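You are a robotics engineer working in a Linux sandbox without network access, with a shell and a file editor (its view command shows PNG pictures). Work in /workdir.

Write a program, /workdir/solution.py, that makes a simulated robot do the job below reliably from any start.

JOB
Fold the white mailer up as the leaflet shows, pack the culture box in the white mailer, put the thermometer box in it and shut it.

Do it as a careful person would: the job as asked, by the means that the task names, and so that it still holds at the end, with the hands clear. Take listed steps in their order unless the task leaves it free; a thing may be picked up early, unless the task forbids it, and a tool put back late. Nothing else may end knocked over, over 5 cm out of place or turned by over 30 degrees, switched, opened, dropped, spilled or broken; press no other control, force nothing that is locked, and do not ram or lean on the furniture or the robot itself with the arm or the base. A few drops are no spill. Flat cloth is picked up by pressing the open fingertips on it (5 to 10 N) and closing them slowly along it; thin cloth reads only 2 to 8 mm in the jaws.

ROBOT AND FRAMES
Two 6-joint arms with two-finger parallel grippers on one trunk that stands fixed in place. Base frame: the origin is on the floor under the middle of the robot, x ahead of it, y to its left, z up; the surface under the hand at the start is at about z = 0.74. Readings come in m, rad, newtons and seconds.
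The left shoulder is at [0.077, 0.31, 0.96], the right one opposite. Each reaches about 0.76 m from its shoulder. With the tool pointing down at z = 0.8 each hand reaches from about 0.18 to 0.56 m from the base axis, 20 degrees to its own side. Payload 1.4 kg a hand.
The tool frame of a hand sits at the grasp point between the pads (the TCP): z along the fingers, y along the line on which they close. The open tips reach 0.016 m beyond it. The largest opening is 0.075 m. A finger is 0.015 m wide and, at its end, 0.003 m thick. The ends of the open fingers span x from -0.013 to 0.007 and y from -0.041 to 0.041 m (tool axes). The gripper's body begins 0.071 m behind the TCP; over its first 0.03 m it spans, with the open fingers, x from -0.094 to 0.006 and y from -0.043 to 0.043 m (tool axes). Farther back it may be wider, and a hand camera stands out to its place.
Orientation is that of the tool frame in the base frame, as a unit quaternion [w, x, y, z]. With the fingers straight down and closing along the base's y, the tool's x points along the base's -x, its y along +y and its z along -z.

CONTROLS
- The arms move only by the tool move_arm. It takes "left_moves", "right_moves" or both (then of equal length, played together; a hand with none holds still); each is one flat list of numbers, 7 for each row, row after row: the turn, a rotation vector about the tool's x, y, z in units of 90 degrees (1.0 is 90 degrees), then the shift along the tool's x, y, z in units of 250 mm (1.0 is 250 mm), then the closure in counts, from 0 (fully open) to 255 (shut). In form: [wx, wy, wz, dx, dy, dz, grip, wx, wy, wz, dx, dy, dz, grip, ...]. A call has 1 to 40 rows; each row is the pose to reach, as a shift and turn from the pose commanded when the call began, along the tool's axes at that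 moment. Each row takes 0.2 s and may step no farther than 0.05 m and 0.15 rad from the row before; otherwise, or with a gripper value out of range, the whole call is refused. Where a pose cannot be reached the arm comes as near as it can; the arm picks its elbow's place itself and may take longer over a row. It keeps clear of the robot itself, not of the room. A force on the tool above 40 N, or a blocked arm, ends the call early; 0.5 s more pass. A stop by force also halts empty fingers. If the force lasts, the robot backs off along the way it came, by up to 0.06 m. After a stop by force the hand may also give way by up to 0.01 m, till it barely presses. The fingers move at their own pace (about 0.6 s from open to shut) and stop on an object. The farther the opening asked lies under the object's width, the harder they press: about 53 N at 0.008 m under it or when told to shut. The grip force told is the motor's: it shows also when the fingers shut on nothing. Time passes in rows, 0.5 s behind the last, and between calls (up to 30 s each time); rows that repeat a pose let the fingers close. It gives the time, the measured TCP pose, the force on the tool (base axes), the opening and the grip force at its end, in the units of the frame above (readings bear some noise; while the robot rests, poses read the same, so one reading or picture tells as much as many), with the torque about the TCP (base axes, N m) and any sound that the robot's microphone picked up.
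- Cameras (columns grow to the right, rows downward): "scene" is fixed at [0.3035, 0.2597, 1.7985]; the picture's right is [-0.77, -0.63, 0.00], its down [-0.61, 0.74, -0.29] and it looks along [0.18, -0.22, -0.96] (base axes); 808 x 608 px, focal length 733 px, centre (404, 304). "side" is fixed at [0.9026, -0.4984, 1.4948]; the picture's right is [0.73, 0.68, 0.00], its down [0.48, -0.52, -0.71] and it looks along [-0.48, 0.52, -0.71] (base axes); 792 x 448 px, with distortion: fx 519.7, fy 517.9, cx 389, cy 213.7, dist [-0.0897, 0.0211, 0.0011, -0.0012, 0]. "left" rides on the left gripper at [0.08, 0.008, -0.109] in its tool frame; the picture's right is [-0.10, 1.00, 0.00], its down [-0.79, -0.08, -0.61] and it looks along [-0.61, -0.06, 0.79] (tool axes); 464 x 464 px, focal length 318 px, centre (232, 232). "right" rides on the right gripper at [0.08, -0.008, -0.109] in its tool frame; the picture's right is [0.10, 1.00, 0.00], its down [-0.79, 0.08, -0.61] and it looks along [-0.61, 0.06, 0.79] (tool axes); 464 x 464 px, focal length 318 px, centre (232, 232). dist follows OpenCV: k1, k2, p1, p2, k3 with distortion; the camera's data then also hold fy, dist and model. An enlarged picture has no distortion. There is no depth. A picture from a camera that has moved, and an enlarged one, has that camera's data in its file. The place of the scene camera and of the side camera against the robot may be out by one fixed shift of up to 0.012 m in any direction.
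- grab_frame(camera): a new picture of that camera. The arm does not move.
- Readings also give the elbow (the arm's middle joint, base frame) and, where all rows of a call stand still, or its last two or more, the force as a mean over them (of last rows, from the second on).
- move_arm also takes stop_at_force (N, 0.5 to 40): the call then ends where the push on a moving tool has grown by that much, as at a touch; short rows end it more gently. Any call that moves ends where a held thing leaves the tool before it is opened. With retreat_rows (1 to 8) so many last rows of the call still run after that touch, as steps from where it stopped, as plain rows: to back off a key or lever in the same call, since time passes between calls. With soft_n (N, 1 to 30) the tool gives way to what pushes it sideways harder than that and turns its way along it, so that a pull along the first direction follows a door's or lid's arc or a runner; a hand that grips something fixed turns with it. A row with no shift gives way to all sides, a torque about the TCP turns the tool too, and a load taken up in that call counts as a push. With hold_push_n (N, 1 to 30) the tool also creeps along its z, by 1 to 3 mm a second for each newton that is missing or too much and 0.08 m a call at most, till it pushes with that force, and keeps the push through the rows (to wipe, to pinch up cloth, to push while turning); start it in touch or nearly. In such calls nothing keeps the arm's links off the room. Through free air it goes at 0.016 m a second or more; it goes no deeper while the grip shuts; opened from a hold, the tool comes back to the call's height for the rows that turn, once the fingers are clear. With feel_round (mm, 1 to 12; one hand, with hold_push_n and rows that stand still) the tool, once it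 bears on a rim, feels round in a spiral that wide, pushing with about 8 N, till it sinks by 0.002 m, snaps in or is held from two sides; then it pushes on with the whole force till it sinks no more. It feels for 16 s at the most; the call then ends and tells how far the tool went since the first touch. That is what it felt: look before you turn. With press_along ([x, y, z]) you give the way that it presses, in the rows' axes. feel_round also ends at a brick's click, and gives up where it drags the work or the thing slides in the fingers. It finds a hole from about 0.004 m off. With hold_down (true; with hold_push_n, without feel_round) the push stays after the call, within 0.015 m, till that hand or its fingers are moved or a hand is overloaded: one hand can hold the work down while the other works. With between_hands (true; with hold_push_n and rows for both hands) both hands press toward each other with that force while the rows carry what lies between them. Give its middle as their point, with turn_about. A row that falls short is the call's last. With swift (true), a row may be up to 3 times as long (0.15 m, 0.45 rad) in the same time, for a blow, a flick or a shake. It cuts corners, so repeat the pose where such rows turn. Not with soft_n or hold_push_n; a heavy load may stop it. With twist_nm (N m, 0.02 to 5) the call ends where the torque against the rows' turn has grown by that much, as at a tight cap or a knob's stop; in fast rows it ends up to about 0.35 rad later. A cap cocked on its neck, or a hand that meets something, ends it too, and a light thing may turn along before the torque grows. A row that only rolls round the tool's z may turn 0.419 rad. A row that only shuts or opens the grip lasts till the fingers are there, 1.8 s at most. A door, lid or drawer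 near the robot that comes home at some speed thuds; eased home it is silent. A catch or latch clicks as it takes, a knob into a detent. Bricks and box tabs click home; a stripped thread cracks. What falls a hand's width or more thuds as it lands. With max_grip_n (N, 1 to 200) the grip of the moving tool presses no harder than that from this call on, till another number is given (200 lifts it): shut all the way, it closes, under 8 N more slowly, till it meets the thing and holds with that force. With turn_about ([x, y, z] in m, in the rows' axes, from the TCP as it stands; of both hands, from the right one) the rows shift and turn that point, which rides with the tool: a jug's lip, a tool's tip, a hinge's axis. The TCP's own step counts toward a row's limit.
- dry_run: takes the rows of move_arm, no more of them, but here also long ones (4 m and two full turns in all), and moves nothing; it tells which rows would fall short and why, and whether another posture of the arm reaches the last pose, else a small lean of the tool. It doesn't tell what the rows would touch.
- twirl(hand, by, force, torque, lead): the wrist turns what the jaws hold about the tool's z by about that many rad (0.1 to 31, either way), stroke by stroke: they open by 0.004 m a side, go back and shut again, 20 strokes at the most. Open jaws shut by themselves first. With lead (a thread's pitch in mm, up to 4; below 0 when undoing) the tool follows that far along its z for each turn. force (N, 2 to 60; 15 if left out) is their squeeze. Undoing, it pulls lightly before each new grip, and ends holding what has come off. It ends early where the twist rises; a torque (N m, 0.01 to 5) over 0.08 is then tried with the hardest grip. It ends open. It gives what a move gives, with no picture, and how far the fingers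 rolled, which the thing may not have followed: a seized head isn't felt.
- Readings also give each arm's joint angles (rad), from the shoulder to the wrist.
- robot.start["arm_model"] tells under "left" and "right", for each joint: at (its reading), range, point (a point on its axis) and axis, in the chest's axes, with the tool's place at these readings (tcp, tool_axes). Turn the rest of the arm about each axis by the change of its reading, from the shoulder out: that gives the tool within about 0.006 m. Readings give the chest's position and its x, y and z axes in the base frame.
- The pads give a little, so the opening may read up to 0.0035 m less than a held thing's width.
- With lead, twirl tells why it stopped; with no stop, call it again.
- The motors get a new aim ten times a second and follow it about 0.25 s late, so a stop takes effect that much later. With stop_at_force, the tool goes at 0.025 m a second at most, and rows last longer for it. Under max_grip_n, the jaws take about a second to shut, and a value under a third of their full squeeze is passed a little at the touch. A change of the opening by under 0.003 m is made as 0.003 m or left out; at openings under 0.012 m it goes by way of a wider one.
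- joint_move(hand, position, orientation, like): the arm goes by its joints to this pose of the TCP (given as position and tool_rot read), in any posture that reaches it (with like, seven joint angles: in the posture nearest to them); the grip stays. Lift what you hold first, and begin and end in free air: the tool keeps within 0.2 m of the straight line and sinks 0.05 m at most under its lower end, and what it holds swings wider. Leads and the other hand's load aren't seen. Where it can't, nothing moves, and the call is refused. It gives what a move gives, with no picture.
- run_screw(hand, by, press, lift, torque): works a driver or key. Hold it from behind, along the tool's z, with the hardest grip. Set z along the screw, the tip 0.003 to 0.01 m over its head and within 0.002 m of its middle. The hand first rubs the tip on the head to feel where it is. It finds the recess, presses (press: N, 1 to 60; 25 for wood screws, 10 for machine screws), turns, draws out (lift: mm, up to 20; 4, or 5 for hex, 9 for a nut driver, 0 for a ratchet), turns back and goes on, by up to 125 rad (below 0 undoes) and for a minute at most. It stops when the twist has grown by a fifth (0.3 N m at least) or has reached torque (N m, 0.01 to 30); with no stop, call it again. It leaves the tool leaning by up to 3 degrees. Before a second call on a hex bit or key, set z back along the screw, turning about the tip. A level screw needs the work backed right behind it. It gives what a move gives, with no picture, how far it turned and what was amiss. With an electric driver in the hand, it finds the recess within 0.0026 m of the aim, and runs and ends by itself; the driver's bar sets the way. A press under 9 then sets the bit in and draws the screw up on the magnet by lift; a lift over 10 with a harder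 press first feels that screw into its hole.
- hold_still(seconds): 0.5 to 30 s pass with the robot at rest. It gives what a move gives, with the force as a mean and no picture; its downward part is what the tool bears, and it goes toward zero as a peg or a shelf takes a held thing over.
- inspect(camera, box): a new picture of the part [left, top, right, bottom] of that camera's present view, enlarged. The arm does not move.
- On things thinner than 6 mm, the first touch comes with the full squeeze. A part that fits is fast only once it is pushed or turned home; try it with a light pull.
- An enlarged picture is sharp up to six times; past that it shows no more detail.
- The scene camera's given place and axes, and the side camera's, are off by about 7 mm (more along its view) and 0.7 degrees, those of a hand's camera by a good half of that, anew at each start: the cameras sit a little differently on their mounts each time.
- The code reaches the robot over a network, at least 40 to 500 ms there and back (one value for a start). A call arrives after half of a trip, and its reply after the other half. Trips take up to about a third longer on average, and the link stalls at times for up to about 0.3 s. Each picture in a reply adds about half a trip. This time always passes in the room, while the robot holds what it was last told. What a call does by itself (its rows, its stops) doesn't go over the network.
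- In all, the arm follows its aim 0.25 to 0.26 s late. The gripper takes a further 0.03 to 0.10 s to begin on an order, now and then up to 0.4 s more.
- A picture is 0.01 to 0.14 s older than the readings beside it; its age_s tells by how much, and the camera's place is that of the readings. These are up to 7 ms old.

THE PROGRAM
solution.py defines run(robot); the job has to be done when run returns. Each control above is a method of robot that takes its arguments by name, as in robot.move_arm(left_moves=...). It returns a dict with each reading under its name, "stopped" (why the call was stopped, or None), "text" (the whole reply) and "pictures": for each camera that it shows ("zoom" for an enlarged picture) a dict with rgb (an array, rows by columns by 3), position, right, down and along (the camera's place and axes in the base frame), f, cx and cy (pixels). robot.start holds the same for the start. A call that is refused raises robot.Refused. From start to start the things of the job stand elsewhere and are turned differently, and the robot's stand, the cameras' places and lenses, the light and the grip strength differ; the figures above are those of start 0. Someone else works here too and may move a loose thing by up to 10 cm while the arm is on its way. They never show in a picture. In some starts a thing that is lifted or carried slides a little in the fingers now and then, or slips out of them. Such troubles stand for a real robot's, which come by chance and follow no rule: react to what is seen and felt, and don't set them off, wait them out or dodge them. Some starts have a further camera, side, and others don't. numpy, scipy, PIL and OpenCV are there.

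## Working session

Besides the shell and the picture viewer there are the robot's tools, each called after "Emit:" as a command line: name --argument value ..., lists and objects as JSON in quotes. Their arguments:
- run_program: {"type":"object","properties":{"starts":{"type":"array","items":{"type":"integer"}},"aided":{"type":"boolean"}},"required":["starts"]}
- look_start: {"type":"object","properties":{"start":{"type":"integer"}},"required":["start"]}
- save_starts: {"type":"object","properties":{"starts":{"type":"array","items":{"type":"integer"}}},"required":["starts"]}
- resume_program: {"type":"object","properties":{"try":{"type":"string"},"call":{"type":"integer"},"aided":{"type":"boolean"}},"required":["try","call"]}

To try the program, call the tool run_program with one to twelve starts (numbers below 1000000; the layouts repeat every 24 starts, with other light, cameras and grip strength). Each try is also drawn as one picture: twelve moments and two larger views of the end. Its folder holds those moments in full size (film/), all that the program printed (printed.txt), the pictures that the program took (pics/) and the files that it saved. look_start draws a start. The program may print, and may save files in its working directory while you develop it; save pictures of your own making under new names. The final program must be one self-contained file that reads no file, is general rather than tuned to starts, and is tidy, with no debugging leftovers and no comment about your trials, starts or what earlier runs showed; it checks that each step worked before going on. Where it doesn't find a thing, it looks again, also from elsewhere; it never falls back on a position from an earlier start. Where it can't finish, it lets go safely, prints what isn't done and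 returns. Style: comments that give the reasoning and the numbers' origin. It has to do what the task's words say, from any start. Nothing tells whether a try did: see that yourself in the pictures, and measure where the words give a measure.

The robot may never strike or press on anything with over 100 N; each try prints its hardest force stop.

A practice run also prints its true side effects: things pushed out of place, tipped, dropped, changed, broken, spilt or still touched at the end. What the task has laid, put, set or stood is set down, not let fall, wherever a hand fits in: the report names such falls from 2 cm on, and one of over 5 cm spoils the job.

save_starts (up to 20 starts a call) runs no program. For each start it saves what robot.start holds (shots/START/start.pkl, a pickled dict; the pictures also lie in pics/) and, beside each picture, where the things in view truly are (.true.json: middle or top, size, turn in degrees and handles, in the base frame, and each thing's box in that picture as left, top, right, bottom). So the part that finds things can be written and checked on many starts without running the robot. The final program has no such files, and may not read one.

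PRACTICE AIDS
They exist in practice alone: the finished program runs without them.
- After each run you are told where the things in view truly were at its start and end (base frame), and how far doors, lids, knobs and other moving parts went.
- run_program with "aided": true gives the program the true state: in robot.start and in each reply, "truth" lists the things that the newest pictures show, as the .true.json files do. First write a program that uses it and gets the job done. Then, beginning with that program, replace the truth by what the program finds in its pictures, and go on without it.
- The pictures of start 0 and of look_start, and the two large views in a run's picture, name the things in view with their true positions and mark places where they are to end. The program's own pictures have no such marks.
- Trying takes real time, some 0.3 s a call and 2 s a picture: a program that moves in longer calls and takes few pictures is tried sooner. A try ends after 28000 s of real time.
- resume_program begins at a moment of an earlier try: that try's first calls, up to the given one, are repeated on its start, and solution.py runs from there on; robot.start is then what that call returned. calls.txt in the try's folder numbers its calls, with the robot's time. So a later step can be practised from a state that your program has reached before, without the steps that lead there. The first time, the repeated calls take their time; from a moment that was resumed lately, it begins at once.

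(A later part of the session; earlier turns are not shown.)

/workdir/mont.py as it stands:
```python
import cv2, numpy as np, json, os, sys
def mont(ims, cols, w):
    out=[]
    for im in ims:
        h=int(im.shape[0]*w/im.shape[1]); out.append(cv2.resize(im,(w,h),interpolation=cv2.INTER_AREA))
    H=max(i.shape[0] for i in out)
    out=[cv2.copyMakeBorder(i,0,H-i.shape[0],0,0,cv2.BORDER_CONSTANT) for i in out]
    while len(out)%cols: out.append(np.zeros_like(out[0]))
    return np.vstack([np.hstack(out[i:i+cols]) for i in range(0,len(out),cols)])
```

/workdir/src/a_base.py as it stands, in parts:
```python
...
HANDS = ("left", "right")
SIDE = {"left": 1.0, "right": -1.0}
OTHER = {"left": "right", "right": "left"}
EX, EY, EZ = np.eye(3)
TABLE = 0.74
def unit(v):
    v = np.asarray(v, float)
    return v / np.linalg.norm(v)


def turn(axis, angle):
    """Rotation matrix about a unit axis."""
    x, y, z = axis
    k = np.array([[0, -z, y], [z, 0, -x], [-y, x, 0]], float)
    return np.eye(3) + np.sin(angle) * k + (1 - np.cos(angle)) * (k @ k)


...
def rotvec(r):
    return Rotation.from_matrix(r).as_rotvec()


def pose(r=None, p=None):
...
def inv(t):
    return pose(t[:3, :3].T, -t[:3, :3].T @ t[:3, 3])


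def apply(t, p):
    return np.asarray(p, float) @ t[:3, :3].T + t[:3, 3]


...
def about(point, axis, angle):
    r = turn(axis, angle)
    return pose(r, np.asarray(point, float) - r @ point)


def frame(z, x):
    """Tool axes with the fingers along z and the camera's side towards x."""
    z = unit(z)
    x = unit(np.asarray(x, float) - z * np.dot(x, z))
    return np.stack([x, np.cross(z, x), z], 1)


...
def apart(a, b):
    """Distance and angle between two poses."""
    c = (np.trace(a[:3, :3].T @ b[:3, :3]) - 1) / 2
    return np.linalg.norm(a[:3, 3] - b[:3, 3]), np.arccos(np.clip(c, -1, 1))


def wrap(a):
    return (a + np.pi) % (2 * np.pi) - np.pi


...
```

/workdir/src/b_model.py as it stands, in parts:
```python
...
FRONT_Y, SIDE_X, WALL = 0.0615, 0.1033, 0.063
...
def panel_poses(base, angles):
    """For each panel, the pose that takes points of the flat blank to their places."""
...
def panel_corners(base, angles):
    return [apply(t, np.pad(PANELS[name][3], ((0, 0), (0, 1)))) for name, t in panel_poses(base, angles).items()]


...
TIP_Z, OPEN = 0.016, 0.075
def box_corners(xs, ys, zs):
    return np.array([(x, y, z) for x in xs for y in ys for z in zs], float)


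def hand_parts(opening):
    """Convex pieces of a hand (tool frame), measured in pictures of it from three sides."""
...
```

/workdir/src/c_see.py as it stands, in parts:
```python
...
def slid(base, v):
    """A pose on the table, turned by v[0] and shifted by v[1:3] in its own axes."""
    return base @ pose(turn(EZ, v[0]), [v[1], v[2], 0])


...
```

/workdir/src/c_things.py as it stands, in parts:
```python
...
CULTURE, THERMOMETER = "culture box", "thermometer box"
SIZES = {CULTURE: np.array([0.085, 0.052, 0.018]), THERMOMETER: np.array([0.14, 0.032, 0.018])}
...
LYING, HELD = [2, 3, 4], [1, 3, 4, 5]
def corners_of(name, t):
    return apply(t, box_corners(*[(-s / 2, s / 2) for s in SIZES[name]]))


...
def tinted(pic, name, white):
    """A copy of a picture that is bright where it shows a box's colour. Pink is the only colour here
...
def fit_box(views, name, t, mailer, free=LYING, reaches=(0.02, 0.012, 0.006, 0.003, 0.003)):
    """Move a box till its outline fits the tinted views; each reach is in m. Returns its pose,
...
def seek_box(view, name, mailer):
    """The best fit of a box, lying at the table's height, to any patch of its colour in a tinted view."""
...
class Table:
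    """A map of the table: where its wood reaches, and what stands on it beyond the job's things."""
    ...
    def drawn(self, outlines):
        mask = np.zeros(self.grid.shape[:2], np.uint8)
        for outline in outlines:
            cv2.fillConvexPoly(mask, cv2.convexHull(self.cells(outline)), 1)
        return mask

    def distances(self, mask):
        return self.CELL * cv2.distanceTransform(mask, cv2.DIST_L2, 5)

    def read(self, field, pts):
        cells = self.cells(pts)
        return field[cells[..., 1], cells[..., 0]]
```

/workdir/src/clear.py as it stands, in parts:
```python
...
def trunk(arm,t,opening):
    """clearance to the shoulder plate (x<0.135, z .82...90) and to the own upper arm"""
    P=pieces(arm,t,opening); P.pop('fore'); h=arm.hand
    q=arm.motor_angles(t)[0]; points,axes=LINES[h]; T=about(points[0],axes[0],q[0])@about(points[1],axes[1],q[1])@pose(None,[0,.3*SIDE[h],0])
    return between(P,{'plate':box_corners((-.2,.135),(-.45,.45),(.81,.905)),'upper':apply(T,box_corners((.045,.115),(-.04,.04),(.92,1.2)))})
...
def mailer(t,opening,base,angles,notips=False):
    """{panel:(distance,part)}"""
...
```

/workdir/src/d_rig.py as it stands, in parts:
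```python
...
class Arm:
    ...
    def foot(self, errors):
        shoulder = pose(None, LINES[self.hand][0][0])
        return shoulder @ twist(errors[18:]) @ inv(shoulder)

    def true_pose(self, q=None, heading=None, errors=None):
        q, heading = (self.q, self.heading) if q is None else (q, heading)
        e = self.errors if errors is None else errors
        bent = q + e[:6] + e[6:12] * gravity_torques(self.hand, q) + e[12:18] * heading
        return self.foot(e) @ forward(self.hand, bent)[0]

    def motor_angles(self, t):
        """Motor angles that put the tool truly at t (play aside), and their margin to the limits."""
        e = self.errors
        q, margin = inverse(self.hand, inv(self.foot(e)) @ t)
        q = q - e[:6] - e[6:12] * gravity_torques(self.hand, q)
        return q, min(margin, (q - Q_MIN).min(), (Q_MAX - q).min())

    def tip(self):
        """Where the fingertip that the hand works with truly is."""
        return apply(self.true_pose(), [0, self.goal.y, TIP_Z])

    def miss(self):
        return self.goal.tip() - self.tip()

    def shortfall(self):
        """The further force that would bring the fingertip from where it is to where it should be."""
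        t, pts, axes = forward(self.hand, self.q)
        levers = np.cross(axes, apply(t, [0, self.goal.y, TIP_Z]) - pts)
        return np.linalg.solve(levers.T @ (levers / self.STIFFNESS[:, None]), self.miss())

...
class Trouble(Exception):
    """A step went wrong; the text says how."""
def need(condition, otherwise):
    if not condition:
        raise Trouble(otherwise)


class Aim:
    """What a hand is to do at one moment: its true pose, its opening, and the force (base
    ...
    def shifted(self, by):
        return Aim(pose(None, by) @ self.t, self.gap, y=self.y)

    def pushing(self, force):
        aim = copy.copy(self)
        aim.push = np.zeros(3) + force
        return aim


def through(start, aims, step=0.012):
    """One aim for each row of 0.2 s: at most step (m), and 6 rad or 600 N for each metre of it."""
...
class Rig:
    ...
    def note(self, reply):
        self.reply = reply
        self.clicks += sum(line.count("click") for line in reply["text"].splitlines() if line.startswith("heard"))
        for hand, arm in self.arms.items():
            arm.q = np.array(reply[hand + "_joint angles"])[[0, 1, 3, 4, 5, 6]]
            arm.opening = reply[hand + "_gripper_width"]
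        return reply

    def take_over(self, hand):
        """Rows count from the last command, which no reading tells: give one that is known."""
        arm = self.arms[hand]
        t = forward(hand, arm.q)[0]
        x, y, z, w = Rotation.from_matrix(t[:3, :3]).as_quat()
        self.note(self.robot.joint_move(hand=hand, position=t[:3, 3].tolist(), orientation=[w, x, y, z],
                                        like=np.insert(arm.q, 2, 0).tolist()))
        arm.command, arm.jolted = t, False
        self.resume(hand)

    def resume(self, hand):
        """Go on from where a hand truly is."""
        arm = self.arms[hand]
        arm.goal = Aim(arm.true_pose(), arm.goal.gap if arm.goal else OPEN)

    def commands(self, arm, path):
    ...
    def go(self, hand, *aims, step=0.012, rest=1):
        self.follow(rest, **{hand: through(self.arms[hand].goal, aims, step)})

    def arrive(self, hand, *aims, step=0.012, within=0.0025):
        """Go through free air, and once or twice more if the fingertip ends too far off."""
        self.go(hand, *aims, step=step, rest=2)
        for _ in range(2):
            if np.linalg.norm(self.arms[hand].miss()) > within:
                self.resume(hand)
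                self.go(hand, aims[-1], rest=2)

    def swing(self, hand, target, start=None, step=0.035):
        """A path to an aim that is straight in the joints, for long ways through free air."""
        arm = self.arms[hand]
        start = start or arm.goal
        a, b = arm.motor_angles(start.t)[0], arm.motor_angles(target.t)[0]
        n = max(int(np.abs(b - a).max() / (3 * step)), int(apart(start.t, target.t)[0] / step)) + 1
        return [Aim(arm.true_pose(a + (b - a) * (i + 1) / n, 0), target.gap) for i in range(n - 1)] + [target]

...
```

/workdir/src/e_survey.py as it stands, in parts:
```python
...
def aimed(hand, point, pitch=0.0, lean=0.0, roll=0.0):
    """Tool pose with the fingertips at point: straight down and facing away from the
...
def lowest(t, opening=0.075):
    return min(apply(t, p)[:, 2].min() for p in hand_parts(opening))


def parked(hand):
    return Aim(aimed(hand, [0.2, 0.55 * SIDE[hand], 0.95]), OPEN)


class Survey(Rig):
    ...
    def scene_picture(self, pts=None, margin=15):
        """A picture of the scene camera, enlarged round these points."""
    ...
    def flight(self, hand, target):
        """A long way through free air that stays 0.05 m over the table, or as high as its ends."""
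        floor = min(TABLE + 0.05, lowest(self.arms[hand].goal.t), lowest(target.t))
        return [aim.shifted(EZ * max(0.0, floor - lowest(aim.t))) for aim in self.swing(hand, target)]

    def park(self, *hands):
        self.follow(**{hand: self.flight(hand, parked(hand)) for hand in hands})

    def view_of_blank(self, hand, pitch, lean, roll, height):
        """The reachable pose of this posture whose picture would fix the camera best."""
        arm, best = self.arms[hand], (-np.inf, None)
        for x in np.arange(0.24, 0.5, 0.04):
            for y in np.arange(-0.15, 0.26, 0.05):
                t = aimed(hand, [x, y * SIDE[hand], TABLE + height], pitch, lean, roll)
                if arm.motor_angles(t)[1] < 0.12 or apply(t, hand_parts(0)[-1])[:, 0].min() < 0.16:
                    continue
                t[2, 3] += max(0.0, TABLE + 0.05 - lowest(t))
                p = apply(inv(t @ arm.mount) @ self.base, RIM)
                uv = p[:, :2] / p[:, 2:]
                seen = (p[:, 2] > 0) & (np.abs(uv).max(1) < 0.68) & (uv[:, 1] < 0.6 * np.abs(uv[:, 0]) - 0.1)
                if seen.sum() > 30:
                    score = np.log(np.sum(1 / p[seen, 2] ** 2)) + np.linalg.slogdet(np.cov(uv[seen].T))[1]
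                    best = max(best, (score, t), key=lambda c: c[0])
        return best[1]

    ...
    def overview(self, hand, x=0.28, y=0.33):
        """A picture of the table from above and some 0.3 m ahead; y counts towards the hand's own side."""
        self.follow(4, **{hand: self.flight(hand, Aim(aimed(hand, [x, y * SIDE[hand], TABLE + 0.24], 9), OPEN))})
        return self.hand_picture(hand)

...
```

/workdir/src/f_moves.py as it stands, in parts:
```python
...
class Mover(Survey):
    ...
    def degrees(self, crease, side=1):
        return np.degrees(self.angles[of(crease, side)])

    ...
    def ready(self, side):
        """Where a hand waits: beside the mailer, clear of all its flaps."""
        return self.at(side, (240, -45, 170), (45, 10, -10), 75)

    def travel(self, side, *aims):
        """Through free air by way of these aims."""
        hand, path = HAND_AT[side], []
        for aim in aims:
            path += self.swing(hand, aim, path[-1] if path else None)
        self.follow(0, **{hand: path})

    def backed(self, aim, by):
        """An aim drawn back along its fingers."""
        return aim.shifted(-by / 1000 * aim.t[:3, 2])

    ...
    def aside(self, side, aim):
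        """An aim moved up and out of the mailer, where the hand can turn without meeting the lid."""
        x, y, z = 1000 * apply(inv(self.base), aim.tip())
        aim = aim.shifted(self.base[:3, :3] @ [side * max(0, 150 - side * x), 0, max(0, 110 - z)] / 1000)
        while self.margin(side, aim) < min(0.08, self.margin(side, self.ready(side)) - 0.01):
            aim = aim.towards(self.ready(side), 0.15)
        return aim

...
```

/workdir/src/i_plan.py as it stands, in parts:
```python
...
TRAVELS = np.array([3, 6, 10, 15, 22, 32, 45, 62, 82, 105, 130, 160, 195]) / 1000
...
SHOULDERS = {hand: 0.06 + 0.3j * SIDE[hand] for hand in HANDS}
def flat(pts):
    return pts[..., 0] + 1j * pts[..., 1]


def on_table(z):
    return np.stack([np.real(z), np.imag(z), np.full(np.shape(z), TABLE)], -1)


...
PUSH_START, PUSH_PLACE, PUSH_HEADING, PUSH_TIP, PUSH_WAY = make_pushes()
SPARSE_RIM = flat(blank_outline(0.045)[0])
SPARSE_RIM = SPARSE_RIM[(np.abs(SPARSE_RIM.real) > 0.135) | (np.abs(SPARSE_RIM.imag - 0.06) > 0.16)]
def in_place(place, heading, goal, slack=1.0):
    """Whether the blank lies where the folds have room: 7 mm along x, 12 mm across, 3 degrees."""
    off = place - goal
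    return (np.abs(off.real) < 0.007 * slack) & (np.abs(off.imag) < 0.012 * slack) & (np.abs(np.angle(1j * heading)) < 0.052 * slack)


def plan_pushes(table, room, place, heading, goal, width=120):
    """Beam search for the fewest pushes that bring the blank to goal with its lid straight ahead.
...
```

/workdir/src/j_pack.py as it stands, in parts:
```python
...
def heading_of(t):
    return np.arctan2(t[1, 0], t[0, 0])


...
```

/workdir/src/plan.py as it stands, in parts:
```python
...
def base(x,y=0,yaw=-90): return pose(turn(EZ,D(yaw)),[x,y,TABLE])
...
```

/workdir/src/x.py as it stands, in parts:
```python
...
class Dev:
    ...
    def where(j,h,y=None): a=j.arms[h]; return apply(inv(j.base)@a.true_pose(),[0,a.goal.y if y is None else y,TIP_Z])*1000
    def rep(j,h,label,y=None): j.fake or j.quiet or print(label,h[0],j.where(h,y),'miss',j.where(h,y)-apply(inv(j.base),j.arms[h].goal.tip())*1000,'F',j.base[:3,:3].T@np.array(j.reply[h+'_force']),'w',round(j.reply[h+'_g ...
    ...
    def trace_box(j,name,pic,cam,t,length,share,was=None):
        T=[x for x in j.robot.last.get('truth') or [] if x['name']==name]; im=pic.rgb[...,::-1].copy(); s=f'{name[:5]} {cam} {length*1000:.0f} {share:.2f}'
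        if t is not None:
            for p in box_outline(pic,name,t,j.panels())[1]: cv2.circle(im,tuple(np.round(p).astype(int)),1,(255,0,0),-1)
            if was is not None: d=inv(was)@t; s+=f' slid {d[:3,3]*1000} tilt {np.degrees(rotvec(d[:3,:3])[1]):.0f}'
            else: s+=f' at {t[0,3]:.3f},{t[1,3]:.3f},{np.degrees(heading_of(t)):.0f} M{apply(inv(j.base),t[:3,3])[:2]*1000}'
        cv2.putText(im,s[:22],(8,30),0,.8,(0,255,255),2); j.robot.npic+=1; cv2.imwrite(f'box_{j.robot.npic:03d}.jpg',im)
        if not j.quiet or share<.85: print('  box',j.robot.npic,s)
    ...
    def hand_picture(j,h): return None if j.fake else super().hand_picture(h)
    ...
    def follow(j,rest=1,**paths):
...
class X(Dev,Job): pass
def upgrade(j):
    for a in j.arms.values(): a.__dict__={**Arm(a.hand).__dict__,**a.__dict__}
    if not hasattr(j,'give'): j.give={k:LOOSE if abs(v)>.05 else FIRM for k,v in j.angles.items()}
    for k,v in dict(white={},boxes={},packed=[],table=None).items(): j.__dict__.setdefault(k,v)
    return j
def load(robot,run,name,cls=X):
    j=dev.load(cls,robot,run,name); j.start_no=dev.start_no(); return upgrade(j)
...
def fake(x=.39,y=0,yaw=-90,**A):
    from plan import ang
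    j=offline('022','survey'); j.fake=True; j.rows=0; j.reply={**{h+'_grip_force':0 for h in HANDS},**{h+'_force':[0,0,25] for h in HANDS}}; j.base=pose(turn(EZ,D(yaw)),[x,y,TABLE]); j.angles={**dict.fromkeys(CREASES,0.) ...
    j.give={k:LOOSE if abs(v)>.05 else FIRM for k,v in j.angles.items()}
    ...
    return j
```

```bash
cd /workdir && cat /tmp/b3.py; cat /tmp/q1.py; ls /tmp/*.py | tr '\n' ' '
```

```text
import sys; sys.path.insert(0,'/workdir/src'); sys.path.insert(0,'/workdir')
from e_survey import *
import pickle, json, time
from mont import mont
ims=[]; W={}
for s in range(24):
    st=pickle.load(open(f'/workdir/shots/{s}/start.pkl','rb'))
    class R: start=st
    g=Rig(R); TT={}
    for cam in st['pictures']:
        TT.update({t['name']:t for t in json.load(open(f'/workdir/shots/{s}/pics/000_{cam}.true.json'))['things']})
    pic=Picture(st['pictures']['scene'])
    for h in HANDS: pic.hide(g.body(h),12)
    B=place_blank(pic,find_mailer(pic,pose(None,[.45,0,TABLE]),{},180))[0]; white=board_colour(pic,B)
    m=TT['white mailer']; off=np.r_[B[:2,3]-m['centre'][:2],0]
    boxes={n:pose(turn(EZ,np.radians(TT[n]['yaw'])),TT[n]['centre']+off) for n in SIZES if n in TT}
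    t0=time.time(); T=Table([(pic,white)],panel_corners(B,{})+[corners_of(n,t) for n,t in boxes.items()])
    im=np.stack([sample(pic.rgb[...,k].astype(np.float32),pic.project(T.grid)) for k in (2,1,0)],-1)*pic.usable(pic.project(T.grid))[...,None]
    im[T.inset==0]*=.5; im[T.room==0]=.5*im[T.room==0]+[0,0,127]; im[(T.inset>0)&(T.inset<.008)]=(0,255,0)
    im=np.ascontiguousarray(im.astype(np.uint8).transpose(1,0,2)[::-1,::-1]); cv2.putText(im,f'{s} {T.near:.3f} {T.far:.3f}',(3,14),0,.55,(0,255,255),2); ims.append(im)
    W[s]=(B,boxes,T,off)
pickle.dump(W,open('/tmp/worlds.pkl','wb'))
cv2.imwrite('/workdir/v/a.png',mont(ims,6,280))
import sys; sys.path.insert(0,'/workdir/src'); sys.path.insert(0,'/workdir')
from i_plan import *
import pickle,time
W=pickle.load(open('/tmp/worlds.pkl','rb')); rng=np.random.default_rng(int(sys.argv[1]) if len(sys.argv)>1 else 0)
print(len(SPARSE_RIM))
for s,(B,boxes,T,off) in W.items():
    g=T.grid; far={7:.72,8:.79,12:.84,20:.78,21:.665}.get(s,T.far)
    T.inset=np.clip(np.minimum(g[...,0]-T.near,.5-np.abs(g[...,1])),0,9)
    ob=(T.room==0)&(g[...,0]>=far-.001)&(np.abs(g[...,1])<.35); T.room=T.distances((~ob).astype(np.uint8))
    goal=min(.385,far-.32); goal=max(goal,min(T.near+.06,.39),.335)
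    p,h=flat(B[:3,3]),flat(B[:3,0]); rho=rng.uniform(.14,.19); c=CENTROID+rng.normal()*.01+1j*rng.normal()*.01; log=''; t0=time.time(); line=f'{s} {p.real:.2f},{p.imag:.2f},{np.degrees(np.angle(h)):.0f} goal {goal:.3f}:'
    for n in range(14):
        if in_place(p,h,goal): break
        plan=plan_pushes(T,T.room,p,h,goal)
        if not plan: log+=' NONE'; break
        hand,k,j,_,_=plan[0]; log+=f' {hand[0]}{TRAVELS[j]*1000:.0f}/{len(plan)}'
        tips=p+h*np.r_[(PUSH_TIP[k,0]-PUSH_PLACE[k,0])/PUSH_HEADING[k,0],PUSH_TIP[k,:j+1]]; r0=(tips[0]-p)/h
        path=np.interp(np.linspace(0,max(0,TRAVELS[j]+rng.normal()*.002),60),np.r_[0,TRAVELS[:j+1],TRAVELS[j]+.01],np.r_[tips,tips[-1]+.01*h*PUSH_WAY[k,j]])
        for d in np.diff(path):
            r=h*(r0-c); w=(np.conj(r)*d).imag/(rho**2+abs(r)**2); cw=p+h*c+d-1j*w*r; h*=np.exp(1j*w); p=cw-h*c
    print(line,log,f'({(time.time()-t0)/max(n,1):.1f}s)')
/tmp/b1.py /tmp/b2.py /tmp/b3.py /tmp/h_lid_055.py /tmp/k1.py /tmp/k2.py /tmp/k3.py /tmp/l1.py /tmp/o1.py /tmp/p1.py /tmp/p10.py /tmp/p11.py /tmp/p12.py /tmp/p13.py /tmp/p14.py /tmp/p15.py /tmp/p2.py /tmp/p3.py /tmp/p4.py /tmp/p5.py /tmp/p6.py /tmp/p7.py /tmp/p8.py /tmp/p9.py /tmp/q1.py /tmp/t.py 
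```

```bash
cd /workdir && cat runs/062*/printed.txt | cut -c1-600 | head -30; python - <<'E'
import sys; sys.path.insert(0,'src')
from x import *
W=pickle.load(open('/tmp/worlds.pkl','rb'))
for s,(B,boxes,T,off) in W.items():
    print(s,f'near {T.near:.2f} far {T.far:.2f} blank {B[0,3]:.2f},{B[1,3]:.2f},{np.degrees(heading_of(B)):.0f}',' '.join(f'{n[:4]} {t[0,3]:.2f},{t[1,3]:.2f},{np.degrees(heading_of(t)):.0f}' for n,t in boxes.items()))
E
```

```text
  box 1 cultu left 296 1.00 at 0.565,0.295,61 M[285.3 191.7]
  box 2 therm right 360 1.00 at 0.325,-0.326,107 M[-331.6  -60.1]
table 0.22000000000000028 0.7450000000000008 0.385
checkpoint map call 58 t 113.2
  box 3 cultu left 304 1.00 at 0.565,0.303,62 M[290.6 196.5]
gripped l [291.4 197.3   8.6] miss [0.8 0.8 0.6] F [-1.8  0.3  1.5] w 50.8 11.5
  box 4 cultu held 180 1.00 slid [ 4.2  0.4 -1.5] tilt 0
  box 5 cultu held 180 1.00 slid [ 0.  0. -0.] tilt 1
set down l [301.2 266.3   8.8] miss [-1.6  1.6 -0.7] F [-2.8  2.3  3.2] w 50.8 12.0
  box 6 cultu left 300 1.00 at 0.520,0.360,152 M[301.7 268.9]
  box 7 therm right 360 1.00 at 0.325,-0.327,107 M[-332.2  -60.8]
gripped r [-324.   -31.6    3.6] miss [-6.7  3.2 -4.4] F [-0.  -1.1  1.9] w 31.3 12.2
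  box 8 therm held 164 1.00 slid [-2.2 -0.4  2.8] tilt 0
!! clearance 0 ('cam', 'plate', 18) of 19 call 87
call 87 TEXT ["right hand out of reach, approached as far as the arm can: row 13 (row 13: the arm would meet the robot's body; short by 0.006 m and 0.052 rad)"]
Traceback (most recent call last):
  File "solution.py", line 8, in run
    j.clear_boxes(); dev.save(j,'clear')
    ~~~~~~~~~~~~~^^
  File "/workdir/src/k_push.py", line 58, in clear_boxes
    self.move_box(name, spot)
    ~~~~~~~~~~~~~^^^^^^^^^^^^
  File "/workdir/src/j_pack.py", line 173, in move_box
    self.set_down(name, hand, self.box_aim(name, end, self.carry(name, hand, end)), 0.01)
                                                      ~~~~~~~~~~^^^^^^^^^^^^^^^^^
  File "/workdir/src/j_pack.py", line 157, in carry
0 near 0.22 far 0.75 blank 0.51,-0.04,47 cult 0.57,0.30,-119 ther 0.32,-0.32,-74
1 near 0.23 far 0.69 blank 0.44,-0.03,-31 cult 0.35,0.28,33 ther 0.34,-0.30,53
2 near 0.28 far 0.80 blank 0.42,-0.03,-84 cult 0.64,0.24,75 ther 0.60,-0.37,160
3 near 0.26 far 0.78 blank 0.44,-0.10,-102 cult 0.42,0.22,12 ther 0.36,-0.48,-83
4 near 0.18 far 0.66 blank 0.38,-0.15,-118 cult 0.27,0.20,45 ther 0.40,-0.47,26
5 near 0.23 far 0.76 blank 0.42,0.09,-131 cult 0.32,0.35,-179 ther 0.40,-0.45,17
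6 near 0.21 far 0.72 blank 0.42,0.11,-47 cult 0.40,0.44,-54 ther 0.35,-0.24,118
7 near 0.19 far 0.72 blank 0.46,0.11,6 cult 0.30,0.47,-3 ther 0.40,-0.29,-170
8 near 0.28 far 0.56 blank 0.48,0.02,145 cult 0.39,0.33,-60 ther 0.53,-0.31,-96
9 near 0.25 far 0.81 blank 0.48,-0.06,-22 cult 0.41,0.28,65 ther 0.50,-0.41,103
10 near 0.22 far 0.72 blank 0.40,-0.15,-95 cult 0.38,0.21,6 ther 0.39,-0.55,-72
11 near 0.20 far 0.71 blank 0.48,-0.03,-17 cult 0.32,0.40,-20 ther 0.51,-0.41,136
12 near 0.29 far 0.56 blank 0.40,0.01,-90 cult 0.42,0.32,2 ther 0.51,-0.29,-89
13 near 0.18 far 0.67 blank 0.39,-0.08,-45 cult 0.32,0.21,10 ther 0.32,-0.37,-179
14 near 0.19 far 0.73 blank 0.42,-0.08,-138 cult 0.30,0.17,-157 ther 0.49,-0.55,152
15 near 0.23 far 0.73 blank 0.42,-0.01,-62 cult 0.46,0.31,52 ther 0.46,-0.35,126
16 near 0.22 far 0.71 blank 0.35,-0.15,-108 cult 0.33,0.15,-121 ther 0.45,-0.45,-12
17 near 0.33 far 0.88 blank 0.55,-0.13,118 cult 0.50,0.23,128 ther 0.49,-0.45,-77
18 near 0.25 far 0.76 blank 0.42,-0.14,-141 cult 0.42,0.20,-17 ther 0.38,-0.55,55
19 near 0.24 far 0.83 blank 0.46,-0.13,-64 cult 0.34,0.17,35 ther 0.48,-0.50,-5
20 near 0.23 far 0.78 blank 0.48,0.08,1 cult 0.31,0.41,41 ther 0.35,-0.39,160
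21 near 0.19 far 0.57 blank 0.41,0.05,-66 cult 0.31,0.35,92 ther 0.29,-0.22,-53
22 near 0.18 far 0.73 blank 0.40,0.02,-116 cult 0.41,0.37,159 ther 0.45,-0.35,-31
23 near 0.24 far 0.75 blank 0.38,-0.03,-113 cult 0.51,0.31,-91 ther 0.49,-0.30,144
```

```bash
cd /workdir && ls runs/062*/ | head -30; tail -4 runs/062*/calls.txt | cut -c1-700
```

```text
box_001.jpg
box_002.jpg
box_003.jpg
box_004.jpg
box_005.jpg
box_006.jpg
box_007.jpg
box_008.jpg
calls.txt
ck_map.pkl
film
film.png
pics
printed.txt
solution.py
84 165.1 s move_arm
85 166.8 s move_arm
86 166.8 s grab_frame
87 170.3 s move_arm
```

```bash
cd /workdir && python - <<'E'
import re
def sub(path,old,new,count=1):
    s=open(path).read(); assert s.count(old)>=1,(path,old); open(path,'w').write(s.replace(old,new) if count==0 else s.replace(old,new,count))
sub('src/d_rig.py','''    def tip(self):
        """Where the fingertip that the hand works with truly is."""''','''    def trunk_gap(self, t):
        """How far the hand's body and camera stay ahead of the trunk, which ends at x = 0.135."""
        return apply(inv(self.foot(self.errors)) @ t, HAND_BODY)[:, 0].min() - 0.135

    def ease(self, t):
        """The margin to the joints' limits or, if that is less, to the trunk; 0.01 m counts as 0.1 rad."""
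        return min(self.motor_angles(t)[1], 10 * self.trunk_gap(t) - 0.1)

    def tip(self):
        """Where the fingertip that the hand works with truly is."""''')
sub('src/d_rig.py','''        self.note(self.robot.joint_move(hand=hand, position=t[:3, 3].tolist(), orientation=[w, x, y, z],
                                        like=np.insert(arm.q, 2, 0).tolist()))
        arm.command, arm.jolted = t, False
        self.resume(hand)
''','''        try:
            self.note(self.robot.joint_move(hand=hand, position=t[:3, 3].tolist(), orientation=[w, x, y, z],
                                            like=np.insert(arm.q, 2, 0).tolist()))
            arm.jolted = False
        except self.robot.Refused:
            # Close to the trunk this is refused; the reading has to do till the hand is in the open.
            arm.jolted = True
        arm.command = t
        self.resume(hand)
''')
open('src/b_model.py','a').write('''

HAND_BODY = np.concatenate(hand_parts(0)[8:])
''')
sub('src/e_survey.py','''                if arm.motor_angles(t)[1] < 0.12 or apply(t, hand_parts(0)[-1])[:, 0].min() < 0.16:
''','''                if arm.ease(t) < 0.12:
''')
sub('src/e_survey.py','''        """A long way through free air that stays 0.05 m over the table, or as high as its ends."""
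        floor = min(TABLE + 0.05, lowest(self.arms[hand].goal.t), lowest(target.t))
        return [aim.shifted(EZ * max(0.0, floor - lowest(aim.t))) for aim in self.swing(hand, target)]
''','''        """A long way through free air. It stays 0.05 m over the table and 0.02 m ahead of the
        trunk, or as far off as its ends."""
        arm = self.arms[hand]
        floor = min(TABLE + 0.05, lowest(arm.goal.t), lowest(target.t))
        gap = min(0.02, arm.trunk_gap(arm.goal.t), arm.trunk_gap(target.t))
        return [aim.shifted([max(0.0, gap - arm.trunk_gap(aim.t)), 0, max(0.0, floor - lowest(aim.t))])
                for aim in self.swing(hand, target)]
''')
E
cat > src/j_pack.py <<'E'
from i_plan import *

# ---------------------------------------------------------------- the boxes
# A grip is (degrees by which the hand leans towards its camera, m from the box's middle to the tips).
# In the mailer the hand has to lean by 25 degrees, for the fingers' backs to clear the walls; the
# long box is held near its end, where the fingers come down beside the culture box and not on it.
PACKING_GRIPS = {CULTURE: [(25, 0.0)], THERMOMETER: [(25, 0.03)]}
# On the open table any lean will do that keeps the camera and the fingers' backs off it.
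FREE_GRIPS = [(lean, 0.0) for lean in (25, 10, 38, -5, -20)]
# The boxes are light cartons; this holds them and leaves no dent.
BOX_GRIP = 12


def grip_on(name, lean, along):
    """The tool's pose in the frame of a box: camera towards its +x, fingertips 8 mm above its underside."""
    r = frame(turn(EY, np.radians(lean)) @ -EZ, EX)
    return pose(r, [along, 0, 0.008 - SIZES[name][2] / 2] - TIP_Z * r[:, 2])


def heading_of(t):
    return np.arctan2(t[1, 0], t[0, 0])


class Packer(Closer):
    """Finds the two boxes, moves them about, and packs them."""

    def __init__(self, robot):
        super().__init__(robot)
        self.boxes, self.packed, self.grip = {}, [], None

    def panels(self):
        return np.array(list(panel_poses(self.base, self.angles).values()))

    def spot(self, name, pic, camera):
        """Note where a picture shows a box, if it shows over half of its outline."""
        t, length, share = seek_box(tinted(pic, name, self.white[camera]), name, self.panels())
        found = share > 0.8 and length > 1.1 * SIZES[name][:2].sum() and 0.1 < t[0, 3] < 0.85 and abs(t[1, 3]) < 0.7
        self.trace_box(name, pic, camera, t, length, share)
        if found:
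            self.boxes[name] = t
        return found

    def hand_for(self, name):
        return "left" if self.boxes[name][1, 3] > self.base[1, 3] else "right"

    def find_box(self, name, first):
        """Look for a box from above, with the hand named first and then the other, and with the scene camera."""
        for hand in (first, OTHER[first]):
            for x, y in ((0.28, 0.33), (0.42, 0.36), (0.26, 0.47), (0.3, 0.17)):
                if self.spot(name, self.overview(hand, x, y), hand):
                    return
            self.park(hand)
            if self.spot(name, self.scene_picture(), "scene"):
                return
        raise Trouble("the %s is not to be seen" % name)

    def in_mailer(self, name):
        return np.all(np.abs(apply(inv(self.base), self.boxes[name][:3, 3])[:2]) < (SIDE_X, FRONT_Y))

    def carried(self, hand, grip, start, end):
        """The best way for a box from one pose on the table to another, held just clear of the
        table and turning either way round: the arm's least ease on it, and the box's poses."""
        ways, change = [], wrap(heading_of(end) - heading_of(start))
        for angle in (change, change - np.sign(change) * 2 * np.pi):
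            n = int(max(abs(angle) / 0.25, apart(start, end)[0] / 0.05)) + 1
            way = [pose(turn(EZ, s * angle) @ start[:3, :3], start[:3, 3] + s * (end - start)[:3, 3] + 0.012 * EZ)
                   for s in np.linspace(0, 1, n + 1)]
            ease = min(0.25, *(self.arms[hand].ease(t @ grip) for t in [start, end] + way))
            ways.append((ease - 0.01 * abs(angle), way))
        return max(ways, key=lambda way: way[0])

    def best_grip(self, name, hand, start, end, grips):
        """The easiest way to take a box that gets it from start to end: the ease, the grip, and the
        box's pose, which may be either way round."""
        options = []
        for grip in (grip_on(name, *numbers) for numbers in grips):
            for t in (start, slid(start, [np.pi, 0, 0])):
                # The camera has to clear the folded mailer.
                x, y, _ = apply(inv(self.base) @ t @ grip, HAND_BODY).T
                fouls = self.degrees("front") > 40 and np.any((np.abs(x) < 0.16) & (y > -0.075) & (y < 0.1))
                options.append((self.carried(hand, grip, t, end)[0] - fouls, grip, t))
        return max(options, key=lambda option: option[0])

    def poking(self, hand, points):
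        """Aims with the lowest corner of the shut fingers at these points, as upright as the arm
        reaches with ease, and rolled so that the hand clears the trunk."""
        arm = self.arms[hand]

        def steepest(point, roll):
            for pitch in range(0, 71, 2):
                t = aimed(hand, point, pitch, 0, roll)
                if arm.motor_angles(t)[1] > 0.13:
                    break
            return Aim(t, 0).shifted((point[2] - apply(t, hand_parts(0)[0])[:, 2].min()) * EZ)

        # Slanted, the fingertip lies lower with its narrow side along the slant.
        slanted = np.abs(flat(points) - SHOULDERS[hand]).max() > 0.43
        return max(([steepest(point, roll) for point in points] for roll in [0, -45, 45, -90, 90][::-1 if slanted else 1]),
                   key=lambda aims: min(0.1, *(arm.ease(aim.t) for aim in aims)))

    def nudge(self, name, hand):
        """Push a box that no grip reaches towards the middle of the arm's reach."""
        t = self.boxes[name]
        wanted = on_table(SHOULDERS[hand] + 0.34 + 0.05j * SIDE[hand]) - t[:3, 3]
        axis = int(abs(wanted @ t[:3, 1]) > 0.7 * abs(wanted @ t[:3, 0]))
        way = t[:3, axis] * np.sign(wanted @ t[:3, axis])
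        behind = on_table(flat(t[:3, 3])) - way * (SIZES[name][axis] / 2 + 0.026) + 0.006 * EZ
        aims = self.poking(hand, behind + np.linspace(0, 0.11, 4)[:, None] * way)
        self.follow(0, **{hand: self.flight(hand, aims[0].shifted(0.06 * EZ))})
        self.arrive(hand, aims[0])
        self.go(hand, *aims[1:], step=0.008)
        self.go(hand, aims[-1].shifted(0.06 * EZ - 0.01 * way), step=0.02, rest=0)

    def pick(self, name, hand, end, grips):
        """Grip a box so that it can be carried to end. Returns its pose as it was gripped."""
        arm, width = self.arms[hand], SIZES[name][1]
        for _ in range(6):
            ease, self.grip, t = self.best_grip(name, hand, self.boxes[name], end, grips)
            if ease < 0.02:
                need(grips is FREE_GRIPS, "the %s cannot be packed from where it lies" % name)
                self.nudge(name, hand)
                self.find_box(name, hand)
                continue
            aim = Aim(t @ self.grip, min(OPEN, width + 0.026))
            self.follow(4, **{hand: self.flight(hand, aim.shifted(0.06 * EZ))})
            # The box may have been moved since it was seen.
            if not self.spot(name, self.hand_picture(hand), hand):
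                self.go(hand, aim.shifted(0.12 * EZ), step=0.02, rest=0)
                self.find_box(name, hand)
                continue
            seen = min((slid(self.boxes[name], [flip, 0, 0]) for flip in (0, np.pi)), key=lambda s: apart(s, t)[1])
            if apart(seen, t)[0] > 0.015 or apart(seen, t)[1] > 0.15:
                continue
            aim = Aim(seen @ self.grip, aim.gap)
            self.arrive(hand, aim.shifted(0.02 * EZ))
            self.arrive(hand, aim, step=0.007)
            need(arm.miss()[2] > -0.005, "a finger has come down on the %s" % name)
            arm.grip_limit = BOX_GRIP
            self.go(hand, Aim(aim.t, 0), rest=6)
            self.rep(hand, "gripped")
            need(abs(1.044 * arm.opening - width) < 0.006 or self.fake, "the %s is not between the fingers" % name)
            arm.carrying = True
            return seen
        raise Trouble("the %s cannot be gripped where it lies" % name)

    def held_pose(self, name, hand, held):
        """Where a box truly sits in the tool's frame, as it may have slid; held is where it was last."""
        tool = self.arms[hand].true_pose()
        pic = self.hand_picture(hand)
        t, length, share = fit_box([tinted(pic, name, self.white[hand])], name, tool @ held, self.panels(), HELD)
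        self.trace_box(name, pic, "held", t, length, share, tool @ held)
        need(abs(1.044 * self.arms[hand].opening - SIZES[name][1]) < 0.008, "the %s has slipped out" % name)
        return inv(tool) @ t if share > 0.75 and length > 0.06 else held

    def box_aim(self, name, t, held, tipped=0.0):
        """The aim that puts a box at t, or tipped to the mailer's front by some degrees with its lowest
        corner at that height. If it has tilted in the fingers, the hand follows by 8 degrees at most."""
        tilt = rotvec((self.grip @ held)[:3, :3])[1]
        box = about(t[:3, 3], self.base[:3, 0], np.radians(tipped)) @ t @ pose(turn(EY, tilt - np.clip(tilt, -0.14, 0.14)))
        box[2, 3] += corners_of(name, t)[:, 2].min() - corners_of(name, box)[:, 2].min()
        return Aim(box @ inv(held), 0)

    def carry(self, name, hand, end, grips):
        """Take a box to a pose just above end. Returns where it sits in the tool's frame."""
        start = self.pick(name, hand, end, grips)
        way = self.carried(hand, self.grip, start, end)[1]
        self.go(hand, Aim(way[0] @ self.grip, 0), step=0.005, rest=2)
        held = self.held_pose(name, hand, inv(self.grip))
        self.go(hand, *(self.box_aim(name, t, held) for t in way), step=0.016, rest=2)
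        return self.held_pose(name, hand, held)

    def set_down(self, name, hand, aim, room):
        """Lower a box till it stands, and open by room (m) on each side."""
        arm = self.arms[hand]
        self.go(hand, aim, aim.pushing(-2 * EZ), step=0.008, rest=2)
        self.rep(hand, "set down")
        need(arm.miss()[2] > -0.012, "the %s has come down on something" % name)
        arm.carrying = False
        self.go(hand, Aim(aim.t, arm.opening + 2 * room), rest=2)
        arm.grip_limit = 200

    def move_box(self, name, end):
        """Put a box elsewhere on the table."""
        hand = self.hand_for(name)
        self.set_down(name, hand, self.box_aim(name, end, self.carry(name, hand, end, FREE_GRIPS)), 0.01)
        self.go(hand, self.arms[hand].goal.shifted(0.06 * EZ), step=0.016, rest=0)
        self.boxes[name] = end

    def berth(self, name, side, x, y, z, base=None):
        """A box's pose in the mailer's frame, from its underside's middle (mm), for the hand of this side."""
        place = np.array([side * x, y, z]) / 1000 + SIZES[name][2] / 2 * EZ
        return (self.base if base is None else base) @ pose(turn(EZ, (1 - side) * np.pi / 2), place)

    def beside(self, name, side, z=0, base=None):
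        """Where a box is brought before it is lifted over the side wall."""
        return self.berth(name, side, 135 + 500 * SIZES[name][0], -12, z, base)

    def pack(self, name):
        """The culture box goes to the back of the floor and the thermometer box before it."""
        hand = self.hand_for(name)
        side, arm = SIDE_OF[hand], self.arms[hand]
        held = self.carry(name, hand, self.beside(name, side), PACKING_GRIPS[name])
        # The way down, as (x, y, z in mm, degrees tipped); the side wall is 67 mm high. The farther back a
        # box goes, the more the hand has to lean to the front, to keep its wrist off the upright lid.
        if name == CULTURE:
            way = [(30, -5, 80, 8), (30, 17, 26, 20), (30, 24, 3, 22)]
        else:
            y = np.clip(1000 * apply(inv(self.base), corners_of(CULTURE, self.boxes[CULTURE]))[:, 1].min() - 20, -26, -16)
            way = [(0, -20, 80, 2), (0, y - 4, 26, 3), (0, y - 4, 16, 3), (0, y, 3, 4)]

        def aims():
            return [self.box_aim(name, self.berth(name, side, *key[:3]), held, key[3]) for key in way]

        self.go(hand, self.box_aim(name, self.beside(name, side, 80), held), aims()[0], step=0.016, rest=0)
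        self.arrive(hand, aims()[1])
        held = self.held_pose(name, hand, held)
        self.go(hand, *aims()[1:-1], step=0.008, rest=0)
        self.set_down(name, hand, aims()[-1], 0.004)
        self.go(hand, self.backed(arm.goal, 75), step=0.012, rest=0)
        self.travel(side, self.aside(side, arm.goal), self.ready(side))

    def look_for(self, name):
        """Find a box again: in the mailer first, and else on the table. Notes whether it is packed."""
        hand = self.hand_for(name)
        side = SIDE_OF[hand]
        self.travel(side, self.at(side, (70, -25, 130), (22, 30, -90), 75))
        self.go(hand, self.arms[hand].goal, rest=2)
        if not self.spot(name, self.hand_picture(hand), hand):
            self.find_box(name, hand)
        for side in HAND_AT:
            self.travel(side, self.ready(side))
        if self.in_mailer(name):
            self.packed.append(name)
E
cat > src/k_push.py <<'E'
from j_pack import *


class Arranger(Packer):
    """Lays the work out: the blank square before the robot with its lid away from it, the boxes beside it."""

    def __init__(self, robot):
        super().__init__(robot)
        self.table = self.goal = None

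    def map_table(self):
        views = [(self.scene_picture(), self.white["scene"])]
        for hand, name in zip(HANDS, SIZES):
            views.append((self.overview(hand), self.white[hand]))
            if not self.spot(name, views[-1][0], hand):
                self.find_box(name, hand)
            self.park(*HANDS)
        self.table = Table(views, panel_corners(self.base, {}) + [corners_of(*box) for box in self.boxes.items()])
        # Both arms reach all folds with the floor's middle between x = 0.335 and 0.39. The tuck ends
        # 0.302 m beyond it, short of the leaflet; a finger needs the table 0.06 m before it.
        self.goal = np.clip(max(min(0.385, self.table.far - 0.32), self.table.near + 0.06), 0.335, 0.39)

    def laid_out(self, slack=1.0):
        return in_place(flat(self.base[:3, 3]), flat(self.base[:3, 0]), self.goal, slack)

    def pushes(self, boxes):
        """Pushes that keep clear of the leaflet and of these boxes."""
        room = self.table.distances(1 - self.table.drawn([corners_of(name, self.boxes[name]) for name in boxes]))
        return plan_pushes(self.table, np.minimum(room, self.table.room), flat(self.base[:3, 3]), flat(self.base[:3, 0]), self.goal)

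    def swept(self):
        """Points that the blank's rim passes on the shortest way to its place."""
        pts = [self.goal - 1j * SPARSE_RIM]
        for _, k, j, place, heading in [] if self.laid_out() else self.pushes([]):
            pts.append((place + heading * (PUSH_PLACE[k, :j + 1, None] + PUSH_HEADING[k, :j + 1, None] * SPARSE_RIM)).ravel())
        return np.concatenate(pts)

    def suits(self, name, t, swept, ease):
        """Whether a box at t would be out of the way, and could be packed from there with this ease."""
        hand = self.hand_for(name)
        rim = flat(apply(t, box_corners(np.linspace(-0.5, 0.5, 5), (-0.5, 0.5), (0,)) * SIZES[name]))
        end = self.beside(name, SIDE_OF[hand], 0, pose(turn(EZ, -np.pi / 2), on_table(self.goal)))
        # While they fold, the hands come down to the boxes' height 0.28 m to the side, and 0.36 m at the side flaps.
        clear = not len(swept) or (np.abs(rim[:, None] - swept).min() > 0.045 and np.all(
            np.abs(rim.imag) > np.where(np.abs(rim.real - self.goal) < 0.07, 0.375, 0.3)))
        return (clear and self.table.read(self.table.inset, on_table(rim)).min() > ease / 5
                and self.best_grip(name, hand, t, end, PACKING_GRIPS[name])[0] > ease)

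    def put_aside(self, name, swept=()):
        """Move a box to the nearest place that suits, unless it lies at one."""
        hand, box = self.hand_for(name), self.boxes[name]
        if self.suits(name, box, swept, 0.07):
            return
        # The camera is to face the robot there, more or less.
        spots = [pose(turn(EZ, np.pi + SIDE[hand] * yaw), [x, y * SIDE[hand], box[2, 3]])
                 for x in np.arange(0.26, 0.53, 0.02) for y in np.arange(0.34, 0.52, 0.02) for yaw in (-0.5, 0, 0.5, 1)]
        spots.sort(key=lambda t: apart(t, box)[0] - 0.5 * abs(t[1, 3]))
        spot = next((t for t in spots if self.suits(name, t, swept, 0.15)), None)
        if spot is not None:
            self.move_box(name, spot)

    def push_blank(self):
        """Plan the pushes anew and make the first of them."""
        plan = self.pushes(self.boxes)
        need(plan, "there is no room to push the blank")
        hand, k, j, place, heading = plan[0]
        arm = self.arms[hand]
        aims = self.poking(hand, on_table(place + heading * np.r_[PUSH_START[k], PUSH_TIP[k, :j + 1]]))
        self.follow(0, **{hand: self.flight(hand, aims[0].shifted(0.05 * EZ))})
        self.arrive(hand, aims[0].shifted(0.008 * EZ), step=0.016)
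        # The edge is 3 mm high, so the tip slides on the table, with 3 N; its drag is made up for as it shows.
        self.go(hand, aims[0], aims[0].pushing(-3 * EZ))
        self.rep(hand, "down")
        path, drag = through(aims[0], aims[1:], 0.01), 1.5
        steps = [(b, unit(b.tip() - a.tip())) for a, b in zip([aims[0]] + path, path)]

        def slide(part):
            self.follow(**{hand: [aim.pushing(drag * way - 3 * EZ) for aim, way in part]})
            self.rep(hand, "slid %.1f" % drag)
            return np.clip(drag + 0.7 * arm.shortfall() @ part[-1][1], 0, 4)

        for i in range(0, len(steps), 6):
            drag = slide(steps[i:i + 6])
        for _ in range(2):
            if arm.miss() @ steps[-1][1] > 0.002:
                drag = slide(steps[-1:])
        self.resume(hand)
        self.go(hand, arm.goal.shifted(0.05 * EZ - 0.008 * steps[-1][1]), step=0.02, rest=0)
        self.park(hand)
        self.expected = (place + heading * PUSH_PLACE[k, j], heading * PUSH_HEADING[k, j], len(plan), hand, k, TRAVELS[j])
E
cat > /tmp/k4.py <<'E'
import sys; sys.path.insert(0,'/workdir/src'); sys.path.insert(0,'/workdir')
from x import *
import time
W=pickle.load(open('/tmp/worlds.pkl','rb'))
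for s in (map(int,sys.argv[1:]) if sys.argv[1:] else W):
    B,boxes,T,off=W[s]
    j=fake(); j.base=B; j.boxes=dict(boxes); g=T.grid; far={7:.72,8:.79,12:.84,20:.78,21:.665}.get(s,T.far)
    T.inset=np.clip(np.minimum(g[...,0]-T.near,.58-np.abs(g[...,1])),0,9)
    ob=(T.room==0)&(g[...,0]>=far-.001)&(np.abs(g[...,1])<.35); T.room=T.distances((~ob).astype(np.uint8)); T.far=far
    j.table=T; j.goal=np.clip(max(min(0.385, far - 0.32), T.near + 0.06), 0.335, 0.39)
    for h in HANDS: j.arms[h].goal=parked(h)
    log=[]; t0=time.time()
    def move_box(name,end):
        h=j.hand_for(name); e,grip,t=j.best_grip(name,h,j.boxes[name],end,FREE_GRIPS)
        log.append(f'{name[:4]}->{end[0,3]:.2f},{end[1,3]:.2f},{np.degrees(heading_of(end)):.0f} e{e:.2f} lean{np.degrees(np.arctan2(-grip[0,2],-grip[2,2])):.0f}')
        if e>.02: X.move_box(j,name,end); j.overview(h); j.park(h)
        j.boxes[name]=end
    j.move_box=move_box
    _f=j.follow
    sw=j.swept()
    for n in SIZES:
        j.put_aside(n,sw); log.append('ok' if j.suits(n,j.boxes[n],sw,.07) else 'UNSUITED')
    n=0
    while not j.laid_out() and n<12:
        j.push_blank(); p,h=j.expected[:2]; j.base=pose(turn(EZ,np.angle(h)),on_table(p)); n+=1
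    print(s,*log,n,'pushes',round(time.time()-t0,1))
E
sed -i 's/for k,v in dict(white={},boxes={},packed=\[\],table=None)/for k,v in dict(white={},boxes={},packed=[],table=None,grip=None)/' src/x.py; time python /tmp/k4.py 2>&1 | cut -c1-200
```

```text
!! reach 0.13 ('right', 15) of 16 call push_blank69
!! reach 0.15 ('right', 0) of 3 call push_blank70
0 cult->0.52,0.36,151 e0.23 lean25 ok ther->0.36,-0.40,180 e0.24 lean25 ok 6 pushes 12.1
1 cult->0.36,0.42,151 e0.24 lean25 ok ther->0.36,-0.40,180 e0.24 lean25 ok 3 pushes 5.2
2 cult->0.52,0.34,180 e-0.41 lean38 ok ok 2 pushes 2.0
!! reach 0.13 ('left', 17) of 18 call push_blank69
!! reach 0.14 ('left', 3) of 6 call slide78
3 cult->0.50,0.34,180 e0.25 lean25 ok ther->0.36,-0.48,-151 e0.23 lean25 ok 2 pushes 3.5
!! reach 0.13 ('right', 2) of 6 call slide78
!! reach 0.14 ('right', 4) of 6 call slide78
4 cult->0.32,0.42,151 e0.24 lean-5 ok ok 3 pushes 4.5
5 cult->0.32,0.40,-151 e0.25 lean10 ok ok 2 pushes 3.0
6 cult->0.40,0.50,151 e0.25 lean25 ok ther->0.36,-0.40,180 e0.24 lean25 ok 3 pushes 6.0
7 cult->0.32,0.48,-151 e0.24 lean-5 ok ther->0.40,-0.40,180 e0.25 lean25 ok 4 pushes 7.5
!! reach 0.14 ('right', 15) of 16 call push_blank69
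!! reach 0.13 ('right', 4) of 6 call slide78
!! reach 0.13 ('right', 2) of 3 call push_blank88
8 cult->0.40,0.42,151 e0.24 lean25 ok ther->0.52,-0.44,-151 e0.24 lean25 ok 6 pushes 10.7
!! reach 0.15 ('right', 15) of 16 call push_blank69
!! reach 0.13 ('right', 3) of 6 call slide78
!! reach 0.15 ('right', 16) of 17 call push_blank69
!! reach 0.15 ('right', 3) of 6 call slide78
9 cult->0.40,0.42,151 e0.23 lean-5 ok ok 3 pushes 4.6
10 cult->0.38,0.42,151 e0.24 lean25 ok ther->0.40,-0.50,-151 e0.23 lean25 ok 2 pushes 3.9
!! reach 0.11 ('left', 14) of 15 call push_blank69
!! reach 0.13 ('left', 0) of 3 call push_blank70
!! reach 0.15 ('left', 3) of 6 call slide78
11 cult->0.32,0.40,-151 e0.24 lean10 ok ther->0.50,-0.44,180 e0.24 lean25 ok 5 pushes 9.3
12 cult->0.42,0.42,151 e0.24 lean25 ok ther->0.50,-0.36,-151 e0.24 lean25 ok 2 pushes 3.0
13 cult->0.32,0.42,151 e0.24 lean10 ok ther->0.36,-0.40,180 e0.25 lean10 ok 2 pushes 5.1
!! reach 0.14 ('left', 4) of 6 call slide78
14 cult->0.32,0.40,-151 e0.25 lean-5 ok ther->0.38,-0.50,151 e0.25 lean25 ok 4 pushes 7.7
15 cult->0.50,0.34,180 e0.24 lean25 ok ther->0.48,-0.38,-151 e0.24 lean25 ok 2 pushes 3.7
16 cult->0.32,0.40,-151 e0.24 lean10 ok ok 3 pushes 4.1
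!! reach 0.12 ('left', 14) of 15 call push_blank69
!! reach 0.15 ('left', 0) of 3 call push_blank70
!! reach 0.15 ('right', 5) of 6 call slide78
!! reach 0.14 ('right', 2) of 6 call slide78
!! reach 0.13 ('left', 15) of 16 call push_blank69
!! reach 0.13 ('left', 16) of 17 call push_blank69
!! reach 0.14 ('left', 3) of 6 call slide78
17 cult->0.52,0.34,180 e0.24 lean25 ok UNSUITED 8 pushes 10.7
!! reach 0.14 ('left', 17) of 18 call push_blank69
18 cult->0.50,0.34,180 e0.25 lean25 ok ther->0.38,-0.50,180 e0.24 lean25 ok 3 pushes 5.1
!! reach 0.12 ('right', 14) of 15 call push_blank69
!! reach 0.15 ('right', 0) of 3 call push_blank70
19 cult->0.32,0.40,-151 e0.25 lean10 ok ok 2 pushes 3.2
!! reach 0.1 ('left', 14) of 15 call push_blank69
!! reach 0.12 ('left', 0) of 3 call push_blank70
!! reach 0.12 ('left', 2) of 3 call push_blank88
!! reach 0.08 ('right', 16) of 17 call push_blank69
!! reach 0.1 ('right', 0) of 3 call push_blank70
!! reach 0.14 ('right', 0) of 2 call push_blank72
!! reach 0.13 ('right', 4) of 6 call slide78
20 ok ther->0.36,-0.40,180 e0.25 lean25 ok 4 pushes 6.5
!! reach 0.11 ('left', 14) of 15 call push_blank69
!! reach 0.13 ('left', 0) of 3 call push_blank70
!! reach 0.15 ('left', 5) of 6 call slide78
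!! reach 0.14 ('left', 0) of 1 call slide78
!! reach 0.08 ('left', 2) of 3 call push_blank88
!! reach 0.12 ('left', 0) of 16 call park60
21 cult->0.34,0.50,180 e0.23 lean10 ok ther->0.36,-0.40,180 e0.24 lean10 ok 3 pushes 6.5
!! reach 0.09 ('left', 15) of 16 call push_blank69
!! reach 0.11 ('left', 0) of 3 call push_blank70
22 cult->0.40,0.42,151 e0.25 lean25 ok ther->0.46,-0.40,-151 e0.24 lean25 ok 2 pushes 3.7
23 cult->0.50,0.34,180 e0.23 lean25 ok ther->0.50,-0.36,-151 e0.24 lean25 ok 2 pushes 3.5
real	2m17.163s
user	1m52.417s
sys	0m16.616s
```

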